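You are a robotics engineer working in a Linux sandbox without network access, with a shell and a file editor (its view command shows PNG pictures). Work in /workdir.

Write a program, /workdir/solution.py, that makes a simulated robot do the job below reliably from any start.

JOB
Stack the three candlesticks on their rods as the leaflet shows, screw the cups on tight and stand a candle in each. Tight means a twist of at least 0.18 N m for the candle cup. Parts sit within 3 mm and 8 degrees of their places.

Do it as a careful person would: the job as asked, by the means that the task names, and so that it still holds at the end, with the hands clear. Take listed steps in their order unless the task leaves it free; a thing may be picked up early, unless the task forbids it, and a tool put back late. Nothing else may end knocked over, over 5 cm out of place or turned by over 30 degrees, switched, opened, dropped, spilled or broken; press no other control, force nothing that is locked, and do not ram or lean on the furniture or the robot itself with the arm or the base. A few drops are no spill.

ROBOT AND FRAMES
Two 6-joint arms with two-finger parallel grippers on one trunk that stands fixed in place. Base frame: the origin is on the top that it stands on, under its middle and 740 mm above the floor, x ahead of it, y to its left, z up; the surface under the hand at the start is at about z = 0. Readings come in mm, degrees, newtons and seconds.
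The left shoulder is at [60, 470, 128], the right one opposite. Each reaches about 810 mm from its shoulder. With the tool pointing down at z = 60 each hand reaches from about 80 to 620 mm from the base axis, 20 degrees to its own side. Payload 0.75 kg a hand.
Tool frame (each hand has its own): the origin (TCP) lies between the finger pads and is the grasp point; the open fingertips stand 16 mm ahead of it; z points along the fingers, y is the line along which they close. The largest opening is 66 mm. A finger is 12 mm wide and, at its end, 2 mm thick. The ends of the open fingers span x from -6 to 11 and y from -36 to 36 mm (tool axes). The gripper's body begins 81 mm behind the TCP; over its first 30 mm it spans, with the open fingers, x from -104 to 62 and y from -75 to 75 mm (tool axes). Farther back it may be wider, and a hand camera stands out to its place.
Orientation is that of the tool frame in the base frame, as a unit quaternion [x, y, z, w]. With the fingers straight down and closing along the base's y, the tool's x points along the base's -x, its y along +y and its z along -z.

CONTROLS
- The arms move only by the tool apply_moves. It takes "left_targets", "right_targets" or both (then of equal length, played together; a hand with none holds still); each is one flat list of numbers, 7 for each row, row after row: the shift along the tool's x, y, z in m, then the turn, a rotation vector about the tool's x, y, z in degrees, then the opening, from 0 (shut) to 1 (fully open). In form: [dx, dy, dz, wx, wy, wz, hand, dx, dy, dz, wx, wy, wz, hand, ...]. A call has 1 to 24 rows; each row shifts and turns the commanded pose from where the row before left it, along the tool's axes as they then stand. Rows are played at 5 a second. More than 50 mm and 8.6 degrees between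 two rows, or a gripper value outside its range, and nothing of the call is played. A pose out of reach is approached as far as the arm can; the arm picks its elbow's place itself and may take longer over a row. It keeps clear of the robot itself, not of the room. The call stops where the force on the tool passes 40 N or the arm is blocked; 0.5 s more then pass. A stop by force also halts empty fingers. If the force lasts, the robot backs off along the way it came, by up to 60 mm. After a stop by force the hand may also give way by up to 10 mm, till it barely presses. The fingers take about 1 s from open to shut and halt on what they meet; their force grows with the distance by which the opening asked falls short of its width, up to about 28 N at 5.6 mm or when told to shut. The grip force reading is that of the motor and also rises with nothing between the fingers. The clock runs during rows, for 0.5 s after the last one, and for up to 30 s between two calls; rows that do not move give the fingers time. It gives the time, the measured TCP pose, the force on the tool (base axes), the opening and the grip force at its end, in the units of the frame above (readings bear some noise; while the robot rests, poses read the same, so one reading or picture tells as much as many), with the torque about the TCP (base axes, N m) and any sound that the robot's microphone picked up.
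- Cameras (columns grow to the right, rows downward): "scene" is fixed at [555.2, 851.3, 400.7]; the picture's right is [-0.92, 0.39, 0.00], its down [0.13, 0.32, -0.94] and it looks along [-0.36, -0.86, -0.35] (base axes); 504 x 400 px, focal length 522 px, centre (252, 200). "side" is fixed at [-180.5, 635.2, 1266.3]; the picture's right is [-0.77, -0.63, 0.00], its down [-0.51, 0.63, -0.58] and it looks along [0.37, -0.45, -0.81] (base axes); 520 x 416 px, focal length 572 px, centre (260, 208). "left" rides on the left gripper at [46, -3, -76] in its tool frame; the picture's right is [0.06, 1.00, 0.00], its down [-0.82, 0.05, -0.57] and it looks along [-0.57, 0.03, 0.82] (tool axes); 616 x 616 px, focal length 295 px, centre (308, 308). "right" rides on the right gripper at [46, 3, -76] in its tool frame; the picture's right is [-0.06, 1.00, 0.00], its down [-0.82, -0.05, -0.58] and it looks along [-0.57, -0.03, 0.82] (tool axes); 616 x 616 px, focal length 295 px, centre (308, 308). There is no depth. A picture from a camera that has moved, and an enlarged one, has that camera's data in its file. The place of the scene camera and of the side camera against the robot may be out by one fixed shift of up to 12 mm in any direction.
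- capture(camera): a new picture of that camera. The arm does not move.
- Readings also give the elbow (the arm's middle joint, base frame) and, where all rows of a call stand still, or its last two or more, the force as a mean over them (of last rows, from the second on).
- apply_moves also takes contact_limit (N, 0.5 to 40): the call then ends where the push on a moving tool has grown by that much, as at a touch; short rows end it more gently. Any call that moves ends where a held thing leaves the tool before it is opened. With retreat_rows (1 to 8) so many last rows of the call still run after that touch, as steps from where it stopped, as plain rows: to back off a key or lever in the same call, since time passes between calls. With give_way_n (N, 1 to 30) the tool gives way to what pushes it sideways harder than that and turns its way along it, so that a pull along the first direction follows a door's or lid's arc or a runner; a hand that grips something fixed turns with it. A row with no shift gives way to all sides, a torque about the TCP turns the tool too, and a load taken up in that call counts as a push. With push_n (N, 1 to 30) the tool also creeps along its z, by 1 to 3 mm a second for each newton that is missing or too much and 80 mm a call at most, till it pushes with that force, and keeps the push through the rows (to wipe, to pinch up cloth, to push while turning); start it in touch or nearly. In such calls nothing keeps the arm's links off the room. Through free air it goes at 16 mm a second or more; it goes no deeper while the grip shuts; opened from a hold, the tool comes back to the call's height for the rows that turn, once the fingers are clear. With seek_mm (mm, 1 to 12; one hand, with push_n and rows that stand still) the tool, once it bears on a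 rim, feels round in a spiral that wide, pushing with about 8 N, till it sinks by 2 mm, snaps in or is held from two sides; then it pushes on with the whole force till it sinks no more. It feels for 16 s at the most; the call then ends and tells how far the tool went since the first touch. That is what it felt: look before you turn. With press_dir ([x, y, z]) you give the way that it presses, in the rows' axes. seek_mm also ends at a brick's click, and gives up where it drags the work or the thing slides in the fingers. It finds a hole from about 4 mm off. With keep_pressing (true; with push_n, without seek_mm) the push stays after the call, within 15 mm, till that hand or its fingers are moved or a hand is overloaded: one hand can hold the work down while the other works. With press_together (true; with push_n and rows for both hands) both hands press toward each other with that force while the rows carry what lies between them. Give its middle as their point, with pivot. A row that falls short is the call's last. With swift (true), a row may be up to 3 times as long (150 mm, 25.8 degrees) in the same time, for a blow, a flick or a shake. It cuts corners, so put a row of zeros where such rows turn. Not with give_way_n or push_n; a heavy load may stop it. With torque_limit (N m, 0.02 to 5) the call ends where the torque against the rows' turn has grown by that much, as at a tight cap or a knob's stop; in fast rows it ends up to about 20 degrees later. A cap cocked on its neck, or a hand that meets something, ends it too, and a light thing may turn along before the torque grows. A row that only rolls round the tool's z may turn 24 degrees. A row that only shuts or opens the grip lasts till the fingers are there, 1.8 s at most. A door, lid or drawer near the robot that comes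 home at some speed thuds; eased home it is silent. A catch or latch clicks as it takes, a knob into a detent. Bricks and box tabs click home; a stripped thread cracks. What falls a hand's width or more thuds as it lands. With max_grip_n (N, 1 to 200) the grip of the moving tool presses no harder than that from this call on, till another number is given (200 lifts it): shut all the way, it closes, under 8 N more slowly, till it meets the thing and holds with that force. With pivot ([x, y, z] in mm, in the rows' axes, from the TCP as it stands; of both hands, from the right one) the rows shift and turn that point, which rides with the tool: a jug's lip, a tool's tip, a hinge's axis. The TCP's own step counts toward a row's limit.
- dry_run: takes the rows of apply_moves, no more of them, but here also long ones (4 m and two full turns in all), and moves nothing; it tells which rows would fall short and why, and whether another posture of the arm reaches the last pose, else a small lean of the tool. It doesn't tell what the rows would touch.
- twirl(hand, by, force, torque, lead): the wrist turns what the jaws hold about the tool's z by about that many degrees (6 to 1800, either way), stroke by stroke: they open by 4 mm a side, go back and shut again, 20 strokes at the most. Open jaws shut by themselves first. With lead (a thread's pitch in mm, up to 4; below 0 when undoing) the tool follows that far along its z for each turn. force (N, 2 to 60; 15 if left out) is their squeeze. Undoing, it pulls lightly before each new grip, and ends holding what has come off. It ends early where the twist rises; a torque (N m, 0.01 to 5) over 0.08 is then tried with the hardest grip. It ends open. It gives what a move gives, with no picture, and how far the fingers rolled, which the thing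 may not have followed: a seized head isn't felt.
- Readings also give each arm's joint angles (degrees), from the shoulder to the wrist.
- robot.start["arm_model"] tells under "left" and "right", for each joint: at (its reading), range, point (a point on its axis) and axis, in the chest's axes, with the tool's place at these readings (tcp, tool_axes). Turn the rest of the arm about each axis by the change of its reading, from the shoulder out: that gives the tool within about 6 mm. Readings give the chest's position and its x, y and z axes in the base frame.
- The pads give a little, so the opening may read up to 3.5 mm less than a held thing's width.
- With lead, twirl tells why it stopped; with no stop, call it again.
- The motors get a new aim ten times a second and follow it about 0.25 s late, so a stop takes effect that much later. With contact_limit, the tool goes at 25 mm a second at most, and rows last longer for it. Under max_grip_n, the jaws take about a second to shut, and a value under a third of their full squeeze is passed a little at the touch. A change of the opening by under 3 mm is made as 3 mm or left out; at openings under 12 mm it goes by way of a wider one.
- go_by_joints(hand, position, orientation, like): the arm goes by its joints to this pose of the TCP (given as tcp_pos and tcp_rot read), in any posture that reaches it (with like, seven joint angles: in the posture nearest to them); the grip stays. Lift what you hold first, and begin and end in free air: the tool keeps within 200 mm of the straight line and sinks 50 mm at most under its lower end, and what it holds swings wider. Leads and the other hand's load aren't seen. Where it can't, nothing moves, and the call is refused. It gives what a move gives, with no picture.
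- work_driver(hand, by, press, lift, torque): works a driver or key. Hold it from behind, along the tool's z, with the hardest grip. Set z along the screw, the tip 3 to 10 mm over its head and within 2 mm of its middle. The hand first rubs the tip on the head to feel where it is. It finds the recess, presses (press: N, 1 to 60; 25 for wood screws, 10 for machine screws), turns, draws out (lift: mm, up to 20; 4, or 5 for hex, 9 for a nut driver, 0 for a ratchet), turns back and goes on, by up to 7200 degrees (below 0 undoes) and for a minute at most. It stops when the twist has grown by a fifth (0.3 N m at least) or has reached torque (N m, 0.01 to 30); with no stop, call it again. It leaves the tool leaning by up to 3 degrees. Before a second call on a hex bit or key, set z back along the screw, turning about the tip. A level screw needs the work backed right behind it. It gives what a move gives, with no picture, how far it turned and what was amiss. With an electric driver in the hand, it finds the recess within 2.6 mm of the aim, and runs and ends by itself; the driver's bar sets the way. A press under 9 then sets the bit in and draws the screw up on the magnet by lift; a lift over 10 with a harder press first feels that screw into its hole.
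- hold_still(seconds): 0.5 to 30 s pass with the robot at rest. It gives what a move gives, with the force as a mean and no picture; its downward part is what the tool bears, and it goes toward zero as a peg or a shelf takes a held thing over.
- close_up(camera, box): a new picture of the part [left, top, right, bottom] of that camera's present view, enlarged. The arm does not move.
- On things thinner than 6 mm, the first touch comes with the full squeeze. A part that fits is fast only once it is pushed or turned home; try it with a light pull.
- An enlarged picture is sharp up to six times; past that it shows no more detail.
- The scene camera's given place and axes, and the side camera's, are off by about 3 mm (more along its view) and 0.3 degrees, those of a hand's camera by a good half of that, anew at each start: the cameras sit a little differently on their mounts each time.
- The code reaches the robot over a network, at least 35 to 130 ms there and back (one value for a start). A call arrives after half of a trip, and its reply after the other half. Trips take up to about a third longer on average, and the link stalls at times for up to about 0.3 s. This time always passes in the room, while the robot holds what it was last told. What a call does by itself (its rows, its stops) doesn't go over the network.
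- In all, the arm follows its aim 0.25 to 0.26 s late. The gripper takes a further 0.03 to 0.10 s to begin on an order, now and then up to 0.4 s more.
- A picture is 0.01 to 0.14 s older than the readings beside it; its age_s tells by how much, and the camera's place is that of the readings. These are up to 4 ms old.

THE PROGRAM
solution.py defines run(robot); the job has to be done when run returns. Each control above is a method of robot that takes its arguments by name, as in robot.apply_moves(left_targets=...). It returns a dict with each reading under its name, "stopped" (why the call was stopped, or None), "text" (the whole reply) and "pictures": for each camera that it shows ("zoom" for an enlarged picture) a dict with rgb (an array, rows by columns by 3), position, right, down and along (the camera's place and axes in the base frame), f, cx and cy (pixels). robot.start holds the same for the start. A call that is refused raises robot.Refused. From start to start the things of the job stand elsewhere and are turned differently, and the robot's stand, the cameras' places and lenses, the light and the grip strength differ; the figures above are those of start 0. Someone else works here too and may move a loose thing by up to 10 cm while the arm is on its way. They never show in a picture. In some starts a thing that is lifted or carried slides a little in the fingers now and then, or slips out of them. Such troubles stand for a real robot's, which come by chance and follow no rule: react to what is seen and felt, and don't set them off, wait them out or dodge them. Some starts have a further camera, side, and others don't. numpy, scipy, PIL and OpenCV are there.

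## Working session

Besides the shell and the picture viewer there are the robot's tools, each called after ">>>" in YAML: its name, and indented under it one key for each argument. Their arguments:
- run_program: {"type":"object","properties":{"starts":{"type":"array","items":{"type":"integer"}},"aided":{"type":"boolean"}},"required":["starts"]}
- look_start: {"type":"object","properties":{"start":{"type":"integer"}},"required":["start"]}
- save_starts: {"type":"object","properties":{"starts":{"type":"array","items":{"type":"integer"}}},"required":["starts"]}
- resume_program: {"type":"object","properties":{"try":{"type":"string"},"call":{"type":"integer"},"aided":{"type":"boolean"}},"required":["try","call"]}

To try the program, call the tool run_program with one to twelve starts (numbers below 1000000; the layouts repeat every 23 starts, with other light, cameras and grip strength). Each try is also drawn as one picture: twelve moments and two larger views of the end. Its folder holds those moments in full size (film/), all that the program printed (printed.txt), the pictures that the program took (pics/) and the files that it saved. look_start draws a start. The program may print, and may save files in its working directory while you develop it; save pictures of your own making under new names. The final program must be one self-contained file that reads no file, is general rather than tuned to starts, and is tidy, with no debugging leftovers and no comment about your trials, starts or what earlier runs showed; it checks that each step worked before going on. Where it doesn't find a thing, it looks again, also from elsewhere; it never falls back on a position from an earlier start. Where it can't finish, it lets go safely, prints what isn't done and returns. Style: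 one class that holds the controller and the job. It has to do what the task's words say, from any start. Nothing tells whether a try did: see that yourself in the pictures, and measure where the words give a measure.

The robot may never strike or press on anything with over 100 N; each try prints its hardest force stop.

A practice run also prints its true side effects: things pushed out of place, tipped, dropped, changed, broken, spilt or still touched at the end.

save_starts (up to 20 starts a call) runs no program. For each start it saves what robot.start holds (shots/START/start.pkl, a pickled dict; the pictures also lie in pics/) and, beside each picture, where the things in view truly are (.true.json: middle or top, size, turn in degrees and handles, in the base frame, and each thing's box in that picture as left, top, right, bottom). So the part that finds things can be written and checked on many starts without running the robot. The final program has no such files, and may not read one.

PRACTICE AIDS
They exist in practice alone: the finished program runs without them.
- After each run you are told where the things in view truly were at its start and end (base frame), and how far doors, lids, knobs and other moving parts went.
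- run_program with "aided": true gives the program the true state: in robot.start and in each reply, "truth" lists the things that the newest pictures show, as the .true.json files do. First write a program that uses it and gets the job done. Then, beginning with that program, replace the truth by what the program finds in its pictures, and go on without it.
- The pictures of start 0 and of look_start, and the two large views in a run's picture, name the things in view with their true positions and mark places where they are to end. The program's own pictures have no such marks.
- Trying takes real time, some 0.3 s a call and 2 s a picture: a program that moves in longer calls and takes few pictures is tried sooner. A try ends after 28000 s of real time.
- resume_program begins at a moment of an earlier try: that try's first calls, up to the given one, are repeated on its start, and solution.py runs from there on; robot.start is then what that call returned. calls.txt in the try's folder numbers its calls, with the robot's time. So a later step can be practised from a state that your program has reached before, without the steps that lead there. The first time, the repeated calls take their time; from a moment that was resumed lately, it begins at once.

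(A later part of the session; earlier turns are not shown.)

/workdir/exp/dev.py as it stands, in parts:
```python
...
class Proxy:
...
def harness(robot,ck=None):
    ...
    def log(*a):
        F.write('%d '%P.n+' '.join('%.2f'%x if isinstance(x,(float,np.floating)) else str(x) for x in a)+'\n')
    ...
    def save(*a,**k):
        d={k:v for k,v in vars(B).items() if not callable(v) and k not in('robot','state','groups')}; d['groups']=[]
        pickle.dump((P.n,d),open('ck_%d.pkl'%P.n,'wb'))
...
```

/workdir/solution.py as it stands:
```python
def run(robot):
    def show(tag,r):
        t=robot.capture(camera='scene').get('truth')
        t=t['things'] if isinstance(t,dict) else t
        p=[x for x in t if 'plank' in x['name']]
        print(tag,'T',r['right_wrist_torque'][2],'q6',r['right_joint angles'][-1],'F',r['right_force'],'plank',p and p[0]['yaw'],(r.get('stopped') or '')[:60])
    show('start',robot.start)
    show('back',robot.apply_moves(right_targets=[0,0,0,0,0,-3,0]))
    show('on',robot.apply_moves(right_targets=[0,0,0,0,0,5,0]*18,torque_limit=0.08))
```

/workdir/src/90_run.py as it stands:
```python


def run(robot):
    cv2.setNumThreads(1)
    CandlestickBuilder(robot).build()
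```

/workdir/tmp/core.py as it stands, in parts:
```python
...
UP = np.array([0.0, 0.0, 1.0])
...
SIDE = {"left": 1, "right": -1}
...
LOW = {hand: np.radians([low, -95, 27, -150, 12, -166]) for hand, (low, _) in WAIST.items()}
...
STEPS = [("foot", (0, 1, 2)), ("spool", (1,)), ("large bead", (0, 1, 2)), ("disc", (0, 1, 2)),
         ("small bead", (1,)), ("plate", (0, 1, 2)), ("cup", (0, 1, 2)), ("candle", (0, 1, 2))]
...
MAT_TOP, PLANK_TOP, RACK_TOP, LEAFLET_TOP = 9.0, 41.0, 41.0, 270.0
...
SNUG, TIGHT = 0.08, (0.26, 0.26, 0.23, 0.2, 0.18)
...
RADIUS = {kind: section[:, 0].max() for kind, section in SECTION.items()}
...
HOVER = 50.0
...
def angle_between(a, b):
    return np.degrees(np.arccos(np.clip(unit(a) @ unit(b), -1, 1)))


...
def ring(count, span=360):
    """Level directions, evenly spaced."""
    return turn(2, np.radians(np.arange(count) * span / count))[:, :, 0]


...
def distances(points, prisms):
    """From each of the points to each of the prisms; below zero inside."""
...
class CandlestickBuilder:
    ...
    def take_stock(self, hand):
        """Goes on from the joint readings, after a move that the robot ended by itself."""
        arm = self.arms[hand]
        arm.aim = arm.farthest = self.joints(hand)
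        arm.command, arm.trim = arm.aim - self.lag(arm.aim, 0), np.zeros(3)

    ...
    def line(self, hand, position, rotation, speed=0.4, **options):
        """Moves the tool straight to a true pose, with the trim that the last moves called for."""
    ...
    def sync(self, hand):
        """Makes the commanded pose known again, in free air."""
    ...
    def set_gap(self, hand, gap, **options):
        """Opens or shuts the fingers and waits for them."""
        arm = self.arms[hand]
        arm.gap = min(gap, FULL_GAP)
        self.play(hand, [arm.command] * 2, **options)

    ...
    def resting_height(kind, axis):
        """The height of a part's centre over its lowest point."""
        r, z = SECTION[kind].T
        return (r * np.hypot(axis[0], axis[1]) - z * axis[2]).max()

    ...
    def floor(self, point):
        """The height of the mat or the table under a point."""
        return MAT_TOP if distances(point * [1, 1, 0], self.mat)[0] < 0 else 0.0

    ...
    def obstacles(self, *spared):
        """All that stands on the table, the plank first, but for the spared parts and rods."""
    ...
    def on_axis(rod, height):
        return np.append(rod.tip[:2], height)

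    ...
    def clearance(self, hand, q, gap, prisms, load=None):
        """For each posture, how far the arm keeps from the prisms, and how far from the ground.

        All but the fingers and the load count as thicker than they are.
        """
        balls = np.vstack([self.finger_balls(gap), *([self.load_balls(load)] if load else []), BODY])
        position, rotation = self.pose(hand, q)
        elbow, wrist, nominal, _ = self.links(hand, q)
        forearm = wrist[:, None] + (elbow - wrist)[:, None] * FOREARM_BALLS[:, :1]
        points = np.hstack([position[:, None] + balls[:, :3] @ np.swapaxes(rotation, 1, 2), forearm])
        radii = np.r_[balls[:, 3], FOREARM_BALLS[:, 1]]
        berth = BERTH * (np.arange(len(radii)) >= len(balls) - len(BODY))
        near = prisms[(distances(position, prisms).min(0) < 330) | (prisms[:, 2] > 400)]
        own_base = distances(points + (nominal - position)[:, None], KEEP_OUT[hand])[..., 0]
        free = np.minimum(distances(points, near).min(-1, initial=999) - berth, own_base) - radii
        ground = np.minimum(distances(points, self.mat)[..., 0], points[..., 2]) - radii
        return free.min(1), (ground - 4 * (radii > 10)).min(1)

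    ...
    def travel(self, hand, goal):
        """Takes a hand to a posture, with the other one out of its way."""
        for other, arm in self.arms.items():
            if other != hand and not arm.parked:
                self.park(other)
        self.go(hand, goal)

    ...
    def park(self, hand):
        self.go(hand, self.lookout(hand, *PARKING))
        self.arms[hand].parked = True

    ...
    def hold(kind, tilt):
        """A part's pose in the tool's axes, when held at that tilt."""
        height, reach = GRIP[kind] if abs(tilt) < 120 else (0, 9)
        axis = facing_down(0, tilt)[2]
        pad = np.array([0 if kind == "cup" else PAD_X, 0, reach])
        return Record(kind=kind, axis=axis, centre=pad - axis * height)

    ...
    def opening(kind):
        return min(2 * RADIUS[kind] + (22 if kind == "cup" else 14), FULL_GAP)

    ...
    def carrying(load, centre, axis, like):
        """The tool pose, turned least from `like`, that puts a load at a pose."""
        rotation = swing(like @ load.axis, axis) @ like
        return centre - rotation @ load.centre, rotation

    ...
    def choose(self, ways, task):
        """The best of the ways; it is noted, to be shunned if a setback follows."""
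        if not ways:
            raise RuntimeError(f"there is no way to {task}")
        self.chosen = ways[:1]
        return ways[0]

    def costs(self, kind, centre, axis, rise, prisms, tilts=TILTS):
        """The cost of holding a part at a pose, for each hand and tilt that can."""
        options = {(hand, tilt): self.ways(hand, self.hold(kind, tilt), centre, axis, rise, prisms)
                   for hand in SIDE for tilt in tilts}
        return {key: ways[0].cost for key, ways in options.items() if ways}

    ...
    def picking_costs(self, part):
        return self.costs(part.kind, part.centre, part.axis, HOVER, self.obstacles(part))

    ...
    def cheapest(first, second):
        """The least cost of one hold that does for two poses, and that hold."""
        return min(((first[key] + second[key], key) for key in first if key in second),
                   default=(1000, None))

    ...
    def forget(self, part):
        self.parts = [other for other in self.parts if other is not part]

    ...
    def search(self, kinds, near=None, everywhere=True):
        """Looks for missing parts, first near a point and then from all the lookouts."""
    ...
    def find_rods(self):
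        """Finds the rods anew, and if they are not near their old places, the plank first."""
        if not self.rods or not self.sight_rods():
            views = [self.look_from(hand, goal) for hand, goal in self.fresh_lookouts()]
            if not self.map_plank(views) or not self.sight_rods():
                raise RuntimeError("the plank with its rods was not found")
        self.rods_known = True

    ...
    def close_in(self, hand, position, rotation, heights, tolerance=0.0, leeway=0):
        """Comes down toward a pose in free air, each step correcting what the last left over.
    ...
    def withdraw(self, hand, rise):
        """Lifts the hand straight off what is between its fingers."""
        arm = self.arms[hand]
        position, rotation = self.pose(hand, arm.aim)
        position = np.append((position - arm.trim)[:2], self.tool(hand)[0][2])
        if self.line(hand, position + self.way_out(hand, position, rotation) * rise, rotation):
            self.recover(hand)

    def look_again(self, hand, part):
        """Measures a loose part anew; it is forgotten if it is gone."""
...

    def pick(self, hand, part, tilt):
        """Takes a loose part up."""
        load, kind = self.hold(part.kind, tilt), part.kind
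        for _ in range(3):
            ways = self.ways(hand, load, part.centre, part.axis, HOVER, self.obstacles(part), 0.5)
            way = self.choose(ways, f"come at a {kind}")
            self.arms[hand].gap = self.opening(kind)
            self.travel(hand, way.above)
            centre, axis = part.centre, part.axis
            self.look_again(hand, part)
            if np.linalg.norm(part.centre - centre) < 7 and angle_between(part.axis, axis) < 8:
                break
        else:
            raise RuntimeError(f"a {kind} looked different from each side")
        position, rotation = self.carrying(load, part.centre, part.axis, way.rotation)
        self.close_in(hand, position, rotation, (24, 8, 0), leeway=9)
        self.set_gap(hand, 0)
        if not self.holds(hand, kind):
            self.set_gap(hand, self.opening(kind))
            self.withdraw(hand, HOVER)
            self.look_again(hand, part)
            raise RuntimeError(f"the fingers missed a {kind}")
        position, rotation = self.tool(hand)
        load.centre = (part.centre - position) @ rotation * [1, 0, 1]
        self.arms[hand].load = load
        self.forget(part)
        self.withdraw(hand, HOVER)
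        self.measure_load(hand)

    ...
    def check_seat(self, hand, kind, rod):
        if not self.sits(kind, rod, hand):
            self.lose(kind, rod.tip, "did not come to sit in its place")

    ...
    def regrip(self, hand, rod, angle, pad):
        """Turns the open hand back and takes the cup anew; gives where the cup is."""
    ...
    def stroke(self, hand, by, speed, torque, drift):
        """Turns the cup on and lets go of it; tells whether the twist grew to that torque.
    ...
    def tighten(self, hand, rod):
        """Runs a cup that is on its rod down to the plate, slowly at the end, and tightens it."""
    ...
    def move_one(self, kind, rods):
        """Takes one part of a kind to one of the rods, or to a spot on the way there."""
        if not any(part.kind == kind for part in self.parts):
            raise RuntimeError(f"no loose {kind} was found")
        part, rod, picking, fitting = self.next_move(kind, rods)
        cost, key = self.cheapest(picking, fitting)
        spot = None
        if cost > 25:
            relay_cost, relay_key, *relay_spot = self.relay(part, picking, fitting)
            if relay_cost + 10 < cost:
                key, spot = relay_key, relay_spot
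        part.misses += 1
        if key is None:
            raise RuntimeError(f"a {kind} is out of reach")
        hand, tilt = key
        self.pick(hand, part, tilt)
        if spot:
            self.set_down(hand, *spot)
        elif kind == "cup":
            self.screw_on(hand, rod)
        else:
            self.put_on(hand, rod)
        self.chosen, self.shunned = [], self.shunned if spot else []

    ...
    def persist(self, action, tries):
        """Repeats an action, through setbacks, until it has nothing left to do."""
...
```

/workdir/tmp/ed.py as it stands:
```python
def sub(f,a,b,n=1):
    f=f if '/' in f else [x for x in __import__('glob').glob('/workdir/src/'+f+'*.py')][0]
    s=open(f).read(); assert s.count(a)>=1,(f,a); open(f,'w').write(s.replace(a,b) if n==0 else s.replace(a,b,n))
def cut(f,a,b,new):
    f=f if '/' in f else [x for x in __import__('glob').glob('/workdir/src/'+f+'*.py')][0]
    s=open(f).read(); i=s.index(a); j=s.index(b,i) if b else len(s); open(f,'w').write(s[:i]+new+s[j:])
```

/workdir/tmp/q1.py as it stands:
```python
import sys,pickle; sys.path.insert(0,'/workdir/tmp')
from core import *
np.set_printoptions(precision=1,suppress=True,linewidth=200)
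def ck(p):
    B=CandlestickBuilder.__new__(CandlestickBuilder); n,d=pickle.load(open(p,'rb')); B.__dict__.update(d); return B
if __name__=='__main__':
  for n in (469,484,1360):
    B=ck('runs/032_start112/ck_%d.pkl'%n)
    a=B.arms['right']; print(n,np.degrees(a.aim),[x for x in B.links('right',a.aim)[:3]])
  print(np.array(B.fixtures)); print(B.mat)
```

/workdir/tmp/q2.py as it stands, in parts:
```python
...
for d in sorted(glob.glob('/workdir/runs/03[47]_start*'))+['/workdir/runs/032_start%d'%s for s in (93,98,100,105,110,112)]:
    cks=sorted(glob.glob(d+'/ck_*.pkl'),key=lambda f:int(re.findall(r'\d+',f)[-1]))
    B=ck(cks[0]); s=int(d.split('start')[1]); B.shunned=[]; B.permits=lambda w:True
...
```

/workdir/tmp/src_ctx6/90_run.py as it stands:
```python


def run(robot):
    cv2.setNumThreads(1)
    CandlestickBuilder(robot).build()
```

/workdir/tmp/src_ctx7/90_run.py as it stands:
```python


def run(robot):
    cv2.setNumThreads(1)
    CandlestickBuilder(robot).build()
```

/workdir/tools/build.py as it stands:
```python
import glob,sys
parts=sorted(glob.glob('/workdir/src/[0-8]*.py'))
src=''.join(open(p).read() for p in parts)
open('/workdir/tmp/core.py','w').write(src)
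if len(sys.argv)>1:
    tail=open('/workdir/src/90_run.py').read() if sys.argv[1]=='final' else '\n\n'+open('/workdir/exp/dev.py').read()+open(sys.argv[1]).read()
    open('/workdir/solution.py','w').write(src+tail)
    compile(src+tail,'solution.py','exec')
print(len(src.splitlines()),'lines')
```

View /workdir/tmp/m.png

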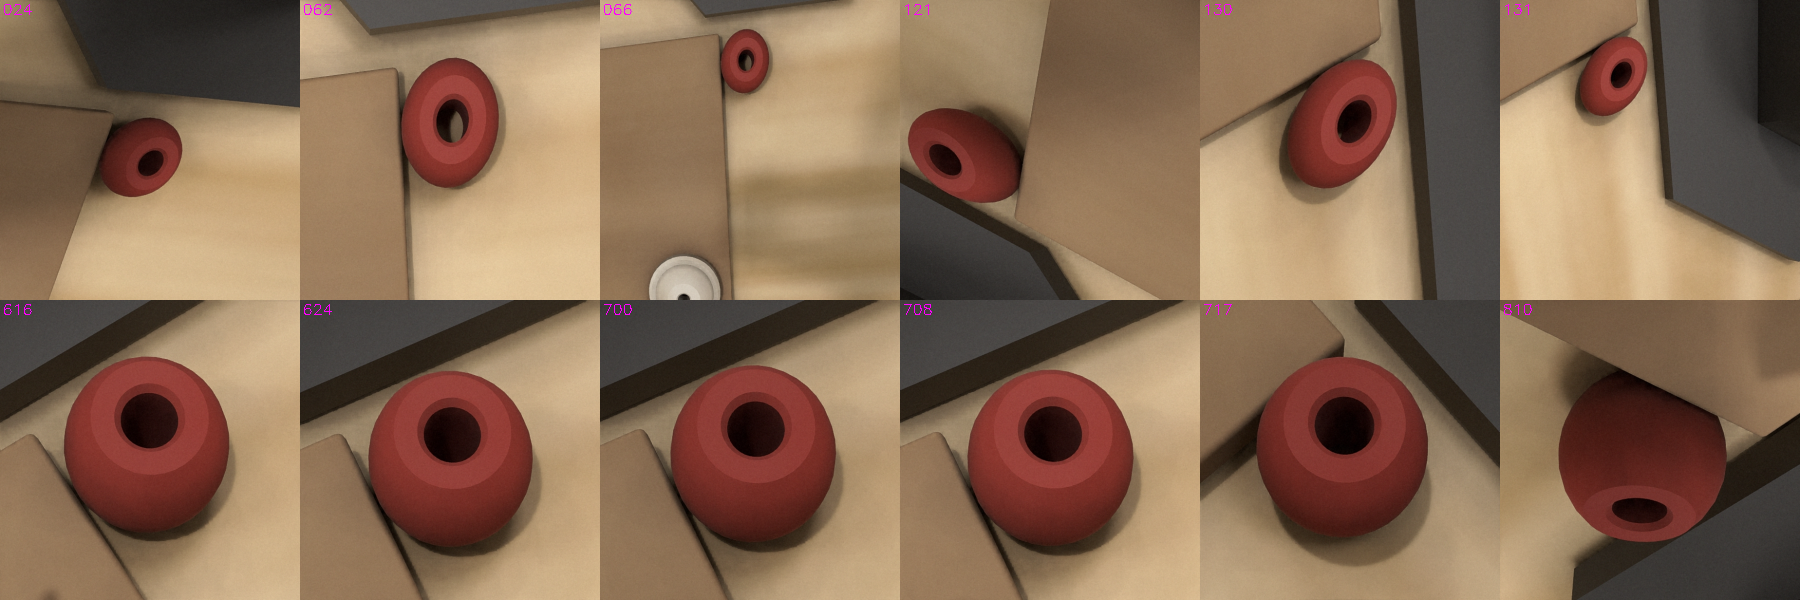

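```bash
cd /workdir && export OMP_NUM_THREADS=1 && python3 - <<'E'
import sys; sys.path.insert(0,'tmp')
from ed import *
cut('60','    def pick(self, hand, part, tilt):','        self.set_gap(hand, 0)\n        if not self.holds(hand, kind):','''    def reach_for(self, hand, part, load, lift=0.0):
        """Brings the open fingers round a loose part, or that much higher; gives the tool's pose."""
        for _ in range(3):
            centre, axis = part.centre, part.axis
            ways = self.ways(hand, load, centre + UP * lift, axis, HOVER, self.obstacles(part), 0.5)
            way = self.choose(ways, f"come at a {part.kind}")
            self.arms[hand].gap = self.opening(part.kind)
            self.travel(hand, way.above)
            self.look_again(hand, part)
            if np.linalg.norm(part.centre - centre) < 7 and angle_between(part.axis, axis) < 8:
                pose = self.carrying(load, part.centre + UP * lift, part.axis, way.rotation)
                self.close_in(hand, *pose, (24, 8, 0), leeway=6)
                return pose
        raise RuntimeError(f"a {part.kind} looked different from each side")

    def slide_out(self, part, cost):
        """Draws a part that is wedged in beside the mat into the open, held by its top.

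        Tells whether it did: it does not if that is no easier than a proper hold of that cost.
        """
        prisms, lift = self.obstacles(part), MAT_TOP + 1
        if self.floor(part.centre) or self.resting_height(part.kind, part.axis) < lift:
            return False
        holds = self.costs(part.kind, part.centre + UP * lift, part.axis, HOVER, prisms)
        if min(holds.values(), default=cost) > cost - 12:
            return False
        hand, tilt = min(holds, key=holds.get)
        position, rotation = self.reach_for(hand, part, self.hold(part.kind, tilt), lift)
        paths = ring(24)[:, None] * np.linspace(10, 50, 5)[:, None]
        room = distances(part.centre * [1, 1, 0] + paths, np.vstack([prisms, self.mat])).min(-1)
        shift = paths[room.sum(1).argmax(), -1]
        self.set_gap(hand, 2 * RADIUS[part.kind] - 3)
        if self.line(hand, position + shift, rotation, 0.1):
            self.take_stock(hand)
        self.set_gap(hand, self.opening(part.kind))
        self.withdraw(hand, HOVER)
        part.centre = part.centre + shift
        self.look_again(hand, part)
        return True

    def pick(self, hand, part, tilt):
        """Takes a loose part up."""
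        load, kind = self.hold(part.kind, tilt), part.kind
        self.reach_for(hand, part, load)
''')
sub('60','''        if self.line(hand, position + shift, rotation, 0.1):
            self.take_stock(hand)
''','''        self.line(hand, position + shift, rotation, 0.1)
''')
sub('70','''        cost, key = self.cheapest(picking, fitting)
        spot = None
''','''        easiest = min(picking.values(), default=120)
        if easiest > 25 and self.slide_out(part, easiest):
            return
        cost, key = self.cheapest(picking, fitting)
        spot = None
''')
sub('50','''        ground = np.minimum(distances(points, self.mat)[..., 0], points[..., 2]) - radii
''','''        mat = self.mat + [0, 0, 0, 4, 0, 0, 0, 0]  # Its edges are known to a few millimetres.
        ground = np.minimum(distances(points, mat)[..., 0], points[..., 2]) - radii
''')
sub('60','''        self.withdraw(hand, HOVER)
        rod.stack.pop()
        self.check_seat(hand, "cup", rod)
''','''        self.withdraw(hand, HOVER)
        rod.stack.pop()
        self.rods_known = False  # The twists may have shifted the plank.
        self.check_seat(hand, "cup", rod)
''')
E
python3 tools/build.py; cat > tmp/q3.py <<'E'
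import sys; sys.path.insert(0,'/workdir/tmp')
from q1 import *
import glob,re
seen=set()
for d in sorted(glob.glob('/workdir/runs/03[247]_start*'))[::-1]+sorted(glob.glob('/workdir/runs/028_start*')):
    cks=sorted(glob.glob(d+'/ck_*.pkl'),key=lambda f:int(re.findall(r'\d+',f)[-1]))
    if not cks: continue
    B=ck(cks[0]); s=int(d.split('start')[1]); B.shunned=[]
    if not hasattr(B,'mat'): continue
    for r in B.rods: r.stack=[]
    order=[k for k,_ in STEPS]
    for p in sorted(B.parts,key=lambda p:order.index(p.kind)):
        c=B.picking_costs(p); e=min(c.values(),default=120)
        if e>18:
            h=B.costs(p.kind,p.centre+UP*10,p.axis,HOVER,B.obstacles(p)); k=min(h,key=h.get) if h else None
            print('L%d'%(s%23),s,p.kind,p.centre,p.axis,'floor',B.floor(p.centre),'easiest %.0f'%e,'lifted',k,'%.0f'%h.get(k,999))
        B.forget(p)
E
time python3 tmp/q3.py
```

```text
1967 lines
L15 153 small bead [191.2 449.1  10.4] [0. 0. 1.] floor 0.0 easiest 32 lifted ('left', -40) 5
L21 136 candle [ 549.9 -180.4    9. ] [ 0. -1. -0.] floor 0.0 easiest 120 lifted None 999
L15 130 small bead [191.1 448.1  10.4] [0. 0. 1.] floor 0.0 easiest 31 lifted ('left', -40) 4
L15 130 candle [538.7 -93.4  14.1] [-0. -1. -0.] floor 0.0 easiest 120 lifted ('right', 90) 33
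L1 93 large bead [ 257.5 -404.8   24.8] [0. 0. 1.] floor 9.0 easiest 22 lifted ('right', -15) 21
L20 112 candle [ 122.9 -359.8    9. ] [ 1.  -0.3 -0. ] floor 0.0 easiest 28 lifted ('right', 90) 11
L15 107 small bead [189.6 449.2  10.4] [0. 0. 1.] floor 0.0 easiest 34 lifted ('left', -40) 5
L13 82 small bead [243.7 415.8  14.3] [-0.8 -0.6  0.1] floor 9.0 easiest 23 lifted ('left', -90) 2
L13 82 candle [ 540.  -215.6   17.2] [ 0.  -1.  -0.1] floor 0.0 easiest 120 lifted ('right', 90) 33
L15 84 small bead [190.3 448.1  10.5] [0. 0. 1.] floor 0.0 easiest 41 lifted ('left', -40) 6
L15 84 candle [ 123.5 -148.9    1.8] [-1. -0.  0.] floor 0.0 easiest 120 lifted ('right', -115) 2
L20 89 candle [ 131.4 -362.6   10.2] [ 1.  -0.3  0. ] floor 0.0 easiest 22 lifted ('right', 90) 9
real	0m30.929s
user	0m30.186s
sys	0m0.263s
```

```bash
cd /workdir && export OMP_NUM_THREADS=1 && python3 - <<'E'
import sys; sys.path.insert(0,'tmp')
from ed import *
cut('60','''        prisms, lift = self.obstacles(part), MAT_TOP + 1''','''        position, rotation = self.reach_for(hand, part, self.hold(part.kind, tilt), lift)''','''        prisms = self.obstacles(part)
        if self.floor(part.centre) or self.resting_height(part.kind, part.axis) < MAT_TOP + 1:
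            return False
        holds = [(price + lift / 2, lift, *key) for lift in (4, 7, 10) for key, price in
                 self.costs(part.kind, part.centre + UP * lift, part.axis, HOVER, prisms).items()]
        if not holds or min(holds)[0] > cost - 10:
            return False
        _, lift, hand, tilt = min(holds)
''')
E
cat > exp/e14.py <<'E'
CK={'120':305,'135':337,'152':299,'153':310}
def run(robot):
    import glob
    p0=np.array(robot.start['left_tcp_pos']); name=None
    for s in CK:
        j=json.load(open(f'/workdir/runs/037_start{s}/pics/000_scene.json'))
        if np.allclose(j['position'],robot.start['pictures']['scene']['position'],atol=.2): name=s
    B=harness(robot,f'/workdir/runs/037_start{name}/ck_{CK[name]}.pkl'); B.robot.n=0; B.log('start',name)
    try:
        for h in SIDE: B.arms[h].gap=66; B.arms[h].parked=False; B.sync(h)
        for h in SIDE: B.park(h)
        B.parts=[p for p in B.parts if p.centre[0]<530 or p.axis[2]>.5]
        if name=='153':
            B.persist(lambda:B.move_one('small bead',[B.rods[1]]) or not B.rods[1].stack,6)
        if name=='135':
            for p in list(B.parts):
                if p.kind=='candle' and p.axis[2]<.5: B.forget(p)
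            B.search(['candle'])
            p=min(B.parts,key=lambda p:np.linalg.norm(p.centre-[121,-359,11])); keep=[q for q in B.parts if q.kind=='candle' and q is not p]
            for q in keep: q.misses=9
            B.rods[1].stack=[Record(kind='cup',height=100,loose=False)]
            B.persist(lambda:B.move_one('candle',[B.rods[1]]),3)
            B.rods[1].stack=[]
        B.persist(B.draw_plank,2)
        def plank(tag):
            B.find_rods(); t=np.array([r.tip for r in B.rods]); d=t[2]-t[0]; B.log('PLANK',tag,t[1],'yaw %.1f'%np.degrees(np.arctan2(d[1],d[0])))
        plank('before')
        for i in (1,):
            B.persist(lambda:B.move_one('cup',[B.rods[i]]),2)
            plank('after')
        for h in SIDE: B.park(h)
    except Exception as e: B.log(traceback.format_exc()); print(repr(e))
    B.log('END t=%.0f'%B.state['clock']); B.save()
E
cat tools/build.py; ls runs/037_start153/pics | head -5; sed -n 1,5p runs/037_start153/pics/000_scene.json | cut -c1-300
```

```text
import glob,sys
parts=sorted(glob.glob('/workdir/src/[0-8]*.py'))
src=''.join(open(p).read() for p in parts)
open('/workdir/tmp/core.py','w').write(src)
if len(sys.argv)>1:
    tail=open('/workdir/src/90_run.py').read() if sys.argv[1]=='final' else '\n\n'+open('/workdir/exp/dev.py').read()+open(sys.argv[1]).read()
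    open('/workdir/solution.py','w').write(src+tail)
    compile(src+tail,'solution.py','exec')
print(len(src.splitlines()),'lines')
000_left.json
000_left.png
000_right.json
000_right.png
000_scene.json
{"position": [-852.2, 1206.9, 710.8], "right": [-0.7267, -0.6869, 0.0], "down": [-0.2234, 0.2364, -0.9456], "along": [0.6496, -0.6872, -0.3252], "f": 549.5, "cx": 252.0, "cy": 200.0, "age_s": 0.078}
```

```bash
cd /workdir && export OMP_NUM_THREADS=1 && python3 - <<'E'
import sys; sys.path.insert(0,'tmp')
from ed import *
sub('exp/e14.py',"""        for i in (1,):
            B.persist(lambda:B.move_one('cup',[B.rods[i]]),2)
            plank('after')
""","""        def tighten(hand,rod):
            start=B.on_axis(rod,rod.stack[-1].start)
            for _ in range(2):
                drift=B.regrip(hand,rod,LOW[hand][5]+0.05,0)-start; B.stroke(hand,360,0.4,SNUG,drift)
            B.withdraw(hand,HOVER); rod.stack[-1].loose=False
        B.tighten=tighten
        for i in (1,0):
            B.persist(lambda:B.move_one('cup',[B.rods[i]]),2)
            plank('after')
""")
E
python3 tools/build.py exp/e14.py
```

```text
1968 lines
```

>>> run_program:
  starts: [120,135,152,153]

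```text
start 120: the program ran to its end; ended at 231 s after 116 calls; force stops 0; side effects: none; picture: runs/039_start120/film.png
truly, at the start (base frame, mm): candlestick plank middle [315.0, -15.0, 97.0], turned -90.0 degrees; bell foot middle [280.0, -475.0, 19.0], turned 38.0 degrees; large bead middle [480.0, -94.0, 25.0], turned 141.0 degrees; turned disc middle [218.0, -151.0, 15.0], turned -7.0 degrees; drip plate middle [468.0, -240.0, 14.0], turned 12.0 degrees; dinner candle middle [301.0, -222.0, 52.0], turned -131.0 degrees; bell foot middle [194.0, 56.0, 21.0], turned -137.0 degrees; turned spool middle [379.0, -476.0, 23.0], turned -150.0 degrees; large bead middle [438.0, 493.0, 16.0], turned -3.0 degrees; turned disc middle [259.0, 389.0, 15.0], turned 103.0 degrees; small bead middle [228.0, 316.0, 20.0], turned 116.0 degrees; drip plate middle [443.0, 42.0, 14.0], turned 36.0 degrees; dinner candle middle [238.0, -248.0, 52.0], turned 15.0 degrees; bell foot middle [173.0, 250.0, 21.0], turned 116.0 degrees; large bead middle [457.0, 368.0, 25.0], turned 46.0 degrees; turned disc middle [178.0, 411.0, 15.0], turned -176.0 degrees
truly, at the end (base frame, mm): candlestick plank middle [308.0, -30.0, 97.0], turned -91.0 degrees; bell foot middle [280.0, -475.0, 19.0], turned 38.0 degrees; large bead middle [480.0, -94.0, 25.0], turned 141.0 degrees; turned disc middle [218.0, -151.0, 15.0], turned -7.0 degrees; drip plate middle [468.0, -240.0, 14.0], turned 12.0 degrees; dinner candle middle [301.0, -222.0, 52.0], turned -131.0 degrees; bell foot middle [194.0, 56.0, 21.0], turned -137.0 degrees; turned spool middle [379.0, -476.0, 23.0], turned -150.0 degrees; large bead middle [438.0, 493.0, 16.0], turned -3.0 degrees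; turned disc middle [259.0, 389.0, 15.0], turned 103.0 degrees; small bead middle [228.0, 316.0, 20.0], turned 116.0 degrees; drip plate middle [443.0, 42.0, 14.0], turned 36.0 degrees; dinner candle middle [238.0, -248.0, 52.0], turned 15.0 degrees; bell foot middle [173.0, 250.0, 21.0], turned 116.0 degrees; large bead middle [457.0, 368.0, 25.0], turned 46.0 degrees; turned disc middle [178.0, 411.0, 15.0], turned -176.0 degrees

start 135: the program ran to its end; ended at 335 s after 177 calls; force stops 0; side effects: none; picture: runs/039_start135/film.png
truly, at the start (base frame, mm): candlestick plank middle [315.0, -15.0, 97.0], turned -90.0 degrees; bell foot middle [209.0, -138.0, 21.0], turned 39.0 degrees; large bead middle [458.0, -350.0, 25.0], turned -21.0 degrees; turned disc middle [205.0, -301.0, 15.0], turned -157.0 degrees; drip plate middle [298.0, -326.0, 14.0], turned -64.0 degrees; dinner candle middle [121.0, -359.0, 11.0], turned -107.0 degrees; bell foot middle [297.0, 442.0, 19.0], turned -158.0 degrees; turned spool middle [492.0, -56.0, 26.0], turned -13.0 degrees; large bead middle [333.0, 170.0, 25.0], turned 173.0 degrees; turned disc middle [514.0, 297.0, 15.0], turned -110.0 degrees; small bead middle [203.0, 382.0, 20.0], turned 16.0 degrees; drip plate middle [460.0, 210.0, 14.0], turned -177.0 degrees; dinner candle middle [291.0, -221.0, 52.0], turned 108.0 degrees; bell foot middle [177.0, 198.0, 21.0], turned 99.0 degrees; large bead middle [126.0, 11.0, 18.0], turned 108.0 degrees; turned disc middle [223.0, 303.0, 15.0], turned -96.0 degrees
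truly, at the end (base frame, mm): candlestick plank middle [309.0, -23.0, 97.0], turned -92.0 degrees; bell foot middle [209.0, -138.0, 21.0], turned 39.0 degrees; large bead middle [458.0, -350.0, 25.0], turned -21.0 degrees; turned disc middle [205.0, -301.0, 15.0], turned -157.0 degrees; drip plate middle [298.0, -326.0, 14.0], turned -64.0 degrees; dinner candle middle [120.0, -357.0, 11.0], turned -101.0 degrees; bell foot middle [297.0, 442.0, 19.0], turned -158.0 degrees; turned spool middle [492.0, -56.0, 26.0], turned -13.0 degrees; large bead middle [333.0, 170.0, 25.0], turned 173.0 degrees; turned disc middle [514.0, 297.0, 15.0], turned -110.0 degrees; small bead middle [203.0, 382.0, 20.0], turned 16.0 degrees; drip plate middle [460.0, 210.0, 14.0], turned -177.0 degrees; dinner candle middle [291.0, -221.0, 52.0], turned 108.0 degrees; bell foot middle [177.0, 198.0, 21.0], turned 99.0 degrees; large bead middle [126.0, 11.0, 18.0], turned 108.0 degrees; turned disc middle [223.0, 303.0, 15.0], turned -96.0 degrees

start 152: the program ran to its end; ended at 289 s after 146 calls; force stops 0; side effects: none; picture: runs/039_start152/film.png
truly, at the start (base frame, mm): candlestick plank middle [315.0, -15.0, 97.0], turned -90.0 degrees; bell foot middle [321.0, -212.0, 21.0], turned -81.0 degrees; large bead middle [177.0, -35.0, 25.0], turned 31.0 degrees; turned disc middle [166.0, -311.0, 14.0], turned -75.0 degrees; drip plate middle [433.0, -74.0, 14.0], turned 117.0 degrees; dinner candle middle [469.0, -270.0, 52.0], turned 141.0 degrees; bell foot middle [223.0, 61.0, 21.0], turned 177.0 degrees; turned spool middle [465.0, -419.0, 26.0], turned -119.0 degrees; large bead middle [341.0, 422.0, 25.0], turned -142.0 degrees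; turned disc middle [504.0, 268.0, 15.0], turned -31.0 degrees; small bead middle [221.0, 390.0, 20.0], turned -4.0 degrees; drip plate middle [321.0, 197.0, 14.0], turned 5.0 degrees; dinner candle middle [225.0, -520.0, 11.0], turned 0.0 degrees; bell foot middle [370.0, 331.0, 21.0], turned -93.0 degrees; large bead middle [252.0, 556.0, 16.0], turned 75.0 degrees; turned disc middle [155.0, 310.0, 11.0], turned -114.0 degrees
truly, at the end (base frame, mm): candlestick plank middle [308.0, -29.0, 97.0], turned -91.0 degrees; bell foot middle [321.0, -212.0, 21.0], turned -81.0 degrees; large bead middle [177.0, -35.0, 25.0], turned 31.0 degrees; turned disc middle [165.0, -311.0, 14.0], turned -76.0 degrees; drip plate middle [433.0, -74.0, 14.0], turned 117.0 degrees; dinner candle middle [469.0, -270.0, 52.0], turned 141.0 degrees; bell foot middle [223.0, 61.0, 21.0], turned 177.0 degrees; turned spool middle [465.0, -419.0, 26.0], turned -119.0 degrees; large bead middle [341.0, 422.0, 25.0], turned -142.0 degrees; turned disc middle [504.0, 268.0, 15.0], turned -31.0 degrees; small bead middle [221.0, 390.0, 20.0], turned -4.0 degrees; drip plate middle [321.0, 197.0, 14.0], turned 5.0 degrees; dinner candle middle [225.0, -520.0, 11.0], turned 0.0 degrees; bell foot middle [370.0, 331.0, 21.0], turned -93.0 degrees; large bead middle [252.0, 556.0, 16.0], turned 75.0 degrees; turned disc middle [155.0, 310.0, 11.0], turned -114.0 degrees

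start 153: the program ran to its end; ended at 291 s after 151 calls; force stops 0; side effects: none; picture: runs/039_start153/film.png
truly, at the start (base frame, mm): candlestick plank middle [318.0, 7.0, 97.0], turned -173.0 degrees; bell foot middle [483.0, -145.0, 21.0], turned 71.0 degrees; large bead middle [198.0, -385.0, 25.0], turned 1.0 degrees; turned disc middle [190.0, -242.0, 15.0], turned 79.0 degrees; drip plate middle [455.0, -379.0, 14.0], turned 160.0 degrees; dinner candle middle [493.0, -227.0, 52.0], turned 132.0 degrees; bell foot middle [324.0, 246.0, 21.0], turned -7.0 degrees; turned spool middle [270.0, -151.0, 26.0], turned -100.0 degrees; large bead middle [397.0, 416.0, 25.0], turned 125.0 degrees; turned disc middle [185.0, 132.0, 15.0], turned 31.0 degrees; small bead middle [184.0, 449.0, 11.0], turned 172.0 degrees; drip plate middle [496.0, 324.0, 14.0], turned -45.0 degrees; dinner candle middle [116.0, -150.0, 11.0], turned -89.0 degrees; bell foot middle [312.0, 399.0, 21.0], turned -169.0 degrees; large bead middle [491.0, 236.0, 25.0], turned 65.0 degrees; turned disc middle [160.0, 228.0, 12.0], turned -82.0 degrees
truly, at the end (base frame, mm): candlestick plank middle [298.0, 33.0, 97.0], turned -164.0 degrees; bell foot middle [483.0, -145.0, 21.0], turned 71.0 degrees; large bead middle [198.0, -385.0, 25.0], turned 1.0 degrees; turned disc middle [190.0, -242.0, 15.0], turned 80.0 degrees; drip plate middle [455.0, -379.0, 14.0], turned 160.0 degrees; dinner candle middle [493.0, -227.0, 52.0], turned 132.0 degrees; bell foot middle [324.0, 246.0, 21.0], turned -7.0 degrees; turned spool middle [270.0, -151.0, 26.0], turned -100.0 degrees; large bead middle [397.0, 416.0, 25.0], turned 125.0 degrees; turned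 disc middle [185.0, 132.0, 15.0], turned 31.0 degrees; small bead middle [298.0, 33.0, 52.0], turned -37.0 degrees; drip plate middle [496.0, 324.0, 14.0], turned -45.0 degrees; dinner candle middle [116.0, -150.0, 11.0], turned -89.0 degrees; bell foot middle [312.0, 399.0, 21.0], turned -168.0 degrees; large bead middle [491.0, 236.0, 25.0], turned 65.0 degrees; turned disc middle [160.0, 228.0, 12.0], turned -82.0 degrees
```

```bash
cd /workdir; for s in 120 152; do grep -v "inspect\|load \|gap [0-9.]*$" runs/039_start$s/log.txt | cut -c1-170; done; head -50 runs/039_start153/log.txt | cut -c1-170; head -50 runs/039_start135/log.txt | cut -c1-170
```

```text
0 start 120
4 DRAG [317.5 -13.7 185. ] [ -7.5 -13.    0. ] [ 309.7   73.7  310.   -26.7  310.3 -127.3]
23 rods [array([312.4,  73.3, 130. ]), array([312.2, -25.8, 185. ]), array([ 310.8, -127.2,  130. ])]
31 rods [array([312.7,  73.3, 130. ]), array([312.1, -26. , 185. ]), array([ 311. , -127.1,  130. ])]
31 PLANK before [312.1 -26.  185. ] yaw -90.5
31 MOVE cup t=61 real=41 cpu=2
31 pick right cup [ 477.1 -334.5   26. ] [0. 0. 1.] tilt 0
49   lined [311.1 -27.9 202. ] off [0.7 0.9 3. ]
53   twist to 166 0.08 T 0.04 gap 31.30 moved [-0.6 -1.1 -0.7]
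57   twist to -163  T 0.01 gap 56.30 moved [-0.2  1.   1.1]
65   twist to 166 0.08 T 0.03 gap 31.30 moved [-0.3 -0.3 -1.1]
68   twist to -163  T 0.00 gap 56.30 moved [ 0.9  1.6 -1.5]
78   twist to 165 0.08 T 0.05 gap 31.30 moved [ 0.3 -1.4 -1.1]
89 rods [array([311.9,  71.1, 130. ]), array([311. , -28.6, 185. ]), array([ 309.5, -129.5,  130. ])]
89 PLANK after [311.  -28.6 185. ] yaw -90.7
89 MOVE cup t=179 real=160 cpu=3
89 pick right cup [ 282.  -319.5   26. ] [0. 0. 1.] tilt 20
97 set_down right [200. 150.  26.] [0. 0. 1.]
101   CLOSEMISS [ 1.6 -2.  -4.2]
103   adopt cup [200. 150.  26.] [0. 0. 1.]  
114 rods [array([312. ,  71.3, 130. ]), array([310.9, -28.5, 185. ]), array([ 309.5, -129.7,  130. ])]
114 PLANK after [310.9 -28.5 185. ] yaw -90.7
116 END t=231
0 start 152
4 DRAG [ 318.9 -116.7  130. ] [ -7.5 -13.    0. ] [ 317.9   70.2  314.7  -29.8  311.4 -129.7]
24 rods [array([316.2,  71.1, 130. ]), array([314.2, -28.3, 185. ]), array([ 310.9, -129.6,  130. ])]
32 rods [array([316.1,  71. , 130. ]), array([313.9, -28.8, 185. ]), array([ 310.9, -129.3,  130. ])]
32 PLANK before [313.9 -28.8 185. ] yaw -91.5
32 MOVE cup t=64 real=41 cpu=2
32 pick right cup [ 352.8 -446.6   25.9] [0. 0. 1.] tilt 0
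48   lined [313.3 -30.3 202. ] off [ 0.2 -0.2  2.9]
52   twist to 165 0.08 T 0.07 gap 30.60 moved [-0.1 -0.9 -0.8]
56   twist to -163  T 0.00 gap 56.40 moved [ 0.7 -0.3  0.6]
66   twist to 165 0.08 T 0.05 gap 30.30 moved [-0.3  0.1 -1.3]
69   twist to -163  T 0.04 gap 56.40 moved [0.5 0.2 0.2]
79   twist to 165 0.08 T 0.06 gap 30.30 moved [ 0.2 -0.  -1.2]
90 rods [array([316.5,  67.7, 130. ]), array([313.1, -31.7, 185. ]), array([ 310.8, -132.2,  130. ])]
90 PLANK after [313.1 -31.7 185. ] yaw -91.6
90 MOVE cup t=181 real=173 cpu=3
90 pick left cup [457.6 201.6  26.1] [0. 0. 1.] tilt 0
106   lined [315.4  68.8 147. ] off [-0.   0.2  4. ]
110   twist to 166 0.08 T 0.06 gap 30.30 moved [ 0.5 -0.2 -0.8]
114   twist to -163  T 0.01 gap 56.40 moved [-0.1  0.4 -0.3]
122   twist to 166 0.08 T 0.08 gap 30.30 moved [-0.6  0.2 -1.4]
125   twist to -163  T -0.04 gap 56.40 moved [ 0.6 -0.4  0.3]
133   twist to 165 0.08 T 0.07 gap 30.30 moved [ 0.3  0.2 -1.3]
144 rods [array([314.4,  70. , 130. ]), array([312.7, -30.6, 185. ]), array([ 310.2, -130.6,  130. ])]
144 PLANK after [312.7 -30.6 185. ] yaw -91.2
146 END t=289
0 start 153
4 MOVE small bead t=8 real=3 cpu=1
6   inspect small bead OK sc 0.54 col 0.80 at [188.1 448.6   9.7] d [-3.2 -0.5 -0.7] tilt 0.4
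14   inspect small bead OK sc 0.57 col 0.77 at [211.7 490.5   9. ] d [-1.3 -1.4 -0.8] tilt 0.5
14 MOVE small bead t=24 real=13 cpu=1
14 pick left small bead [211.7 490.5   9. ] [0. 0. 1.] tilt 20
17   inspect small bead OK sc 0.60 col 0.80 at [212.5 490.7   8.8] d [ 0.7  0.2 -0.2] tilt 1.0
23   inspect small bead OK sc 0.52 col 0.67 at [234.5 477.3  48.3] d [-0.6  0.3  0.7] tilt 0.9
23   load [1.3 0.1 7.8] t 20.5 y -0.9
23   gap 26.30
26   inspect small bead OK sc 0.50 col 0.60 at [328.8 -14.4 206. ] d [-0.1  0.2  0. ] tilt 0.3
26   load [1.5 0.  7.7] t 20.7 y -0.7
27   inspect rod OK sc 0.50 col 1.00 at [323.3   5.3 185.2] d [-0.2 -0.2  0.2] tilt 0.0
30   lined [323.3   5.2 195.5] off [-0.2  0.2  6.7]
38   lower 97.84 sunk 97.23 off [  0.2   0.4 -97.2] F [ 3.8 -5.   1.8]
41   inspect small bead OK sc 0.34 col 0.81 at [324.5   4.4  52.6] d [ 1.2 -0.8  1.1] tilt 0.6
41 DRAG [423.1  17.4 130. ] [-22.5  39.    0. ] [400.6  56.4 305.2  26.3 209.8  -3.7]
43   inspect rod OK sc 0.42 col 1.00 at [422.5  15.2 128.1] d [-0.6 -2.2 -1.9] tilt 0.0
55   inspect rod OK sc 0.49 col 1.00 at [401.9  56.1 129.6] d [ 1.3 -0.3 -0.4] tilt 0.0
57   inspect rod OK sc 0.47 col 1.00 at [305.   29.8 186.7] d [-0.2  3.5  1.7] tilt 0.0
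60   inspect rod OK sc 0.44 col 1.00 at [208.5   3.8 128.7] d [-1.3  7.5 -1.3] tilt 0.0
60 rods [array([401.8,  56.2, 130. ]), array([305.3,  28.9, 185. ]), array([208.7,   2.7, 130. ])]
63   inspect rod OK sc 0.48 col 1.00 at [402.   55.6 129.5] d [ 0.3 -0.6 -0.5] tilt 0.0
65   inspect rod OK sc 0.45 col 1.00 at [304.8  29.8 186.7] d [-0.5  0.9  1.7] tilt 0.0
68   inspect rod OK sc 0.45 col 1.00 at [208.7   3.7 128.6] d [ 0.   1.1 -1.4] tilt 0.0
68 rods [array([401.9,  55.9, 130. ]), array([305.1,  28.8, 185. ]), array([208.9,   2.6, 130. ])]
68 PLANK before [305.1  28.8 185. ] yaw -164.6
68 MOVE cup t=121 real=94 cpu=3
68 pick left cup [391.7 334.7  26.1] [0. 0. 1.] tilt 0
71   inspect cup OK sc 0.48 col 0.83 at [391.1 334.5  26.1] d [-0.6 -0.2  0. ] tilt 0.3
77   inspect cup OK sc 0.41 col 0.84 at [389.7 335.4  73.6] d [-0.5  1.6 -0.1] tilt 0.6
77   load [-0.2 -0.  12.8] t -0.4 y -0.7
77   gap 30.40
79   inspect cup OK sc 0.36 col 0.82 at [323.5  22.5 214. ] d [-0.  -0.  -0.1] tilt 0.3
79   load [-0.2 -0.  12.9] t -0.3 y -0.6
80   inspect rod OK sc 0.57 col 1.00 at [303.7  30.2 186.8] d [-1.4  1.4  1.8] tilt 0.0
87   lined [304.1  30.1 202. ] off [ 0.2 -0.   1.6]
91   twist to 166 0.08 T 0.09 gap 30.20 moved [ 0.4  0.4 -1. ]
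92   inspect cup OK sc 0.36 col 0.78 at [303.8  31.6 195.6] d [-0.1 -0.   0.2] tilt 1.0
92   load [-0.3  0.  12.6] t 0.6 y -0.2
95   twist to -163  T 0.00 gap 56.30 moved [ 0.8 -1.1  2.9]
96   inspect cup OK sc 0.37 col 0.82 at [303.6  31.  195.4] d [-0.5  0.9 -0.2] tilt 0.0
103   twist to 165 0.08 T 0.01 gap 30.20 moved [ 0.1  0.  -1.7]
106   twist to -163  T -0.04 gap 56.30 moved [-0.1  0.4  3.5]
107   inspect cup OK sc 0.37 col 0.81 at [303.8  30.9 194.3] d [ 0.2 -0.  -1.2] tilt 0.0
114   twist to 166 0.08 T 0.10 gap 30.40 moved [-0.3  0.  -1.3]
120   inspect rod OK sc 0.46 col 1.00 at [400.3  58.6 130.2] d [-1.6  2.7  0.2] tilt 0.0
122   inspect cup OK sc 0.38 col 0.83 at [303.5  31.9 194.6] d [-0.3  0.9  0.3] tilt 0.0
125   inspect rod OK sc 0.45 col 1.00 at [207.6   5.9 128.8] d [-1.2  3.4 -1.2] tilt 0.0
125 rods [array([400.3,  58.5, 130. ]), array([303.5,  31.9, 185. ]), array([207.7,   4.8, 130. ])]
0 start 135
4 search ['candle'] None
46   adopt candle [ 121.9 -361.     9. ] [-1.   0.3 -0. ]  0.45
49   adopt candle [ 275.4 -516.7   10.8] [-0. -1.  0.]  0.41
49 MOVE candle t=89 real=77 cpu=28
51   inspect candle OK sc 0.56 col 0.71 at [ 120.9 -361.1   10.7] d [-1.1 -0.1  1.7] tilt 88.9
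59   inspect candle REJECTED sc 0.16 col 0.19 at [ 115.7 -313.2   10.3] d [ 7.8 -0.4 -0.5] tilt 82.2
60   inspect candle OK sc 0.29 col 0.49 at [ 109.6 -339.    19.3] d [  1.6 -26.2   8.6] tilt 92.1
60 DRAG [ 313.7 -114.3  130. ] [-10.6 -10.6   0. ] [ 311.8   74.9  307.5  -25.   303.1 -124.9]
63   inspect rod OK sc 0.58 col 1.00 at [ 314.2 -114.1  130.2] d [0.5 0.2 0.2] tilt 0.0
76   inspect rod OK sc 0.47 col 1.00 at [311.   76.1 132.5] d [-0.8  1.2  2.5] tilt 0.0
79   inspect rod OK sc 0.53 col 1.00 at [307.9 -24.  184.7] d [ 0.4  1.  -0.3] tilt 0.0
81   inspect rod OK sc 0.52 col 1.00 at [ 303.2 -124.8  131. ] d [0.1 0.1 1. ] tilt 0.0
81 rods [array([311.4,  75.5, 130. ]), array([307.9, -24.1, 185. ]), array([ 303.3, -124.6,  130. ])]
84   inspect rod OK sc 0.49 col 1.00 at [311.2  76.5 132.6] d [-0.2  1.   2.6] tilt 0.0
87   inspect rod OK sc 0.51 col 1.00 at [307.8 -23.7 184.1] d [-0.1  0.4 -0.9] tilt 0.0
89   inspect rod OK sc 0.49 col 1.00 at [ 303.5 -124.4  131.2] d [0.2 0.2 1.2] tilt 0.0
89 rods [array([311.6,  75.8, 130. ]), array([307.7, -24.2, 185. ]), array([ 303.8, -124.1,  130. ])]
89 PLANK before [307.7 -24.2 185. ] yaw -92.3
89 MOVE cup t=167 real=126 cpu=31
89 pick left cup [286.1 329.5  26. ] [0. 0. 1.] tilt 10
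92   inspect cup OK sc 0.44 col 0.86 at [281.2 332.4  24.9] d [-4.8  2.9 -1.1] tilt 0.5
98   inspect cup OK sc 0.40 col 0.79 at [277.9 333.7  71. ] d [-1.2 -0.1 -0. ] tilt 1.3
98   load [ 3.8  0.2 13.5] t 10.9 y -0.4
98   gap 30.70
98 set_down left [210. -30.  26.] [0. 0. 1.]
100   inspect cup OK sc 0.42 col 0.78 at [209.2 -31.1  56.1] d [-0.  0. -0.] tilt 0.4
100   load [ 3.9  0.2 13.5] t 10.8 y -0.5
104   adopt cup [210. -30.  26.] [0. 0. 1.]  
106   inspect cup OK sc 0.39 col 0.82 at [211.9 -30.8  26.8] d [ 1.9 -0.8  0.8] tilt 0.3
108   inspect rod OK sc 0.52 col 1.00 at [311.2  76.3 132.5] d [-0.4  0.4  2.5] tilt 0.0
111   inspect rod OK sc 0.45 col 1.00 at [308.  -23.7 184.3] d [ 0.3  0.5 -0.7] tilt 0.0
113   inspect rod OK sc 0.53 col 1.00 at [ 303.4 -124.7  130.9] d [-0.4 -0.6  0.9] tilt 0.0
113 rods [array([311.6,  75.7, 130. ]), array([307.9, -24. , 185. ]), array([ 303.6, -124.5,  130. ])]
113 PLANK after [307.9 -24.  185. ] yaw -92.3
113 MOVE cup t=207 real=155 cpu=32
113 pick left cup [211.9 -30.8  26.8] [0. 0. 1.] tilt 0
117   inspect cup OK sc 0.45 col 0.88 at [212.3 -31.9  26.9] d [ 0.4 -1.1  0.1] tilt 0.4
123   inspect cup OK sc 0.44 col 0.80 at [213.9 -29.8  70.8] d [ 0.5  0.2 -0.1] tilt 0.2
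123   load [ 0.8  0.2 13.2] t -0.1 y -0.1
123   gap 31.40
125   inspect cup OK sc 0.45 col 0.86 at [333.7  67.6 161.1] d [ 0. -0. -0.] tilt 0.4
125   load [ 0.8  0.2 13.2] t -0.1 y -0.1
126   inspect rod OK sc 0.56 col 1.00 at [311.   75.9 132.7] d [-0.5  0.3  2.7] tilt 0.0
133   lined [311.2  75.4 147. ] off [-0.4 -0.   1.8]
137   twist to 165 0.08 T 0.06 gap 31.40 moved [-0.4  0.7 -0.7]
138   inspect cup OK sc 0.43 col 0.87 at [311.2  75.5 141.1] d [ 0.1 -0.1  0.2] tilt 0.7
138   load [ 0.9  0.2 12.9] t 0.4 y -0.2
141   twist to -163  T -0.02 gap 56.40 moved [0.5 0.7 0.8]
142   inspect cup OK sc 0.43 col 0.79 at [310.6  75.9 141. ] d [-0.6  0.5 -0.1] tilt 0.0
```

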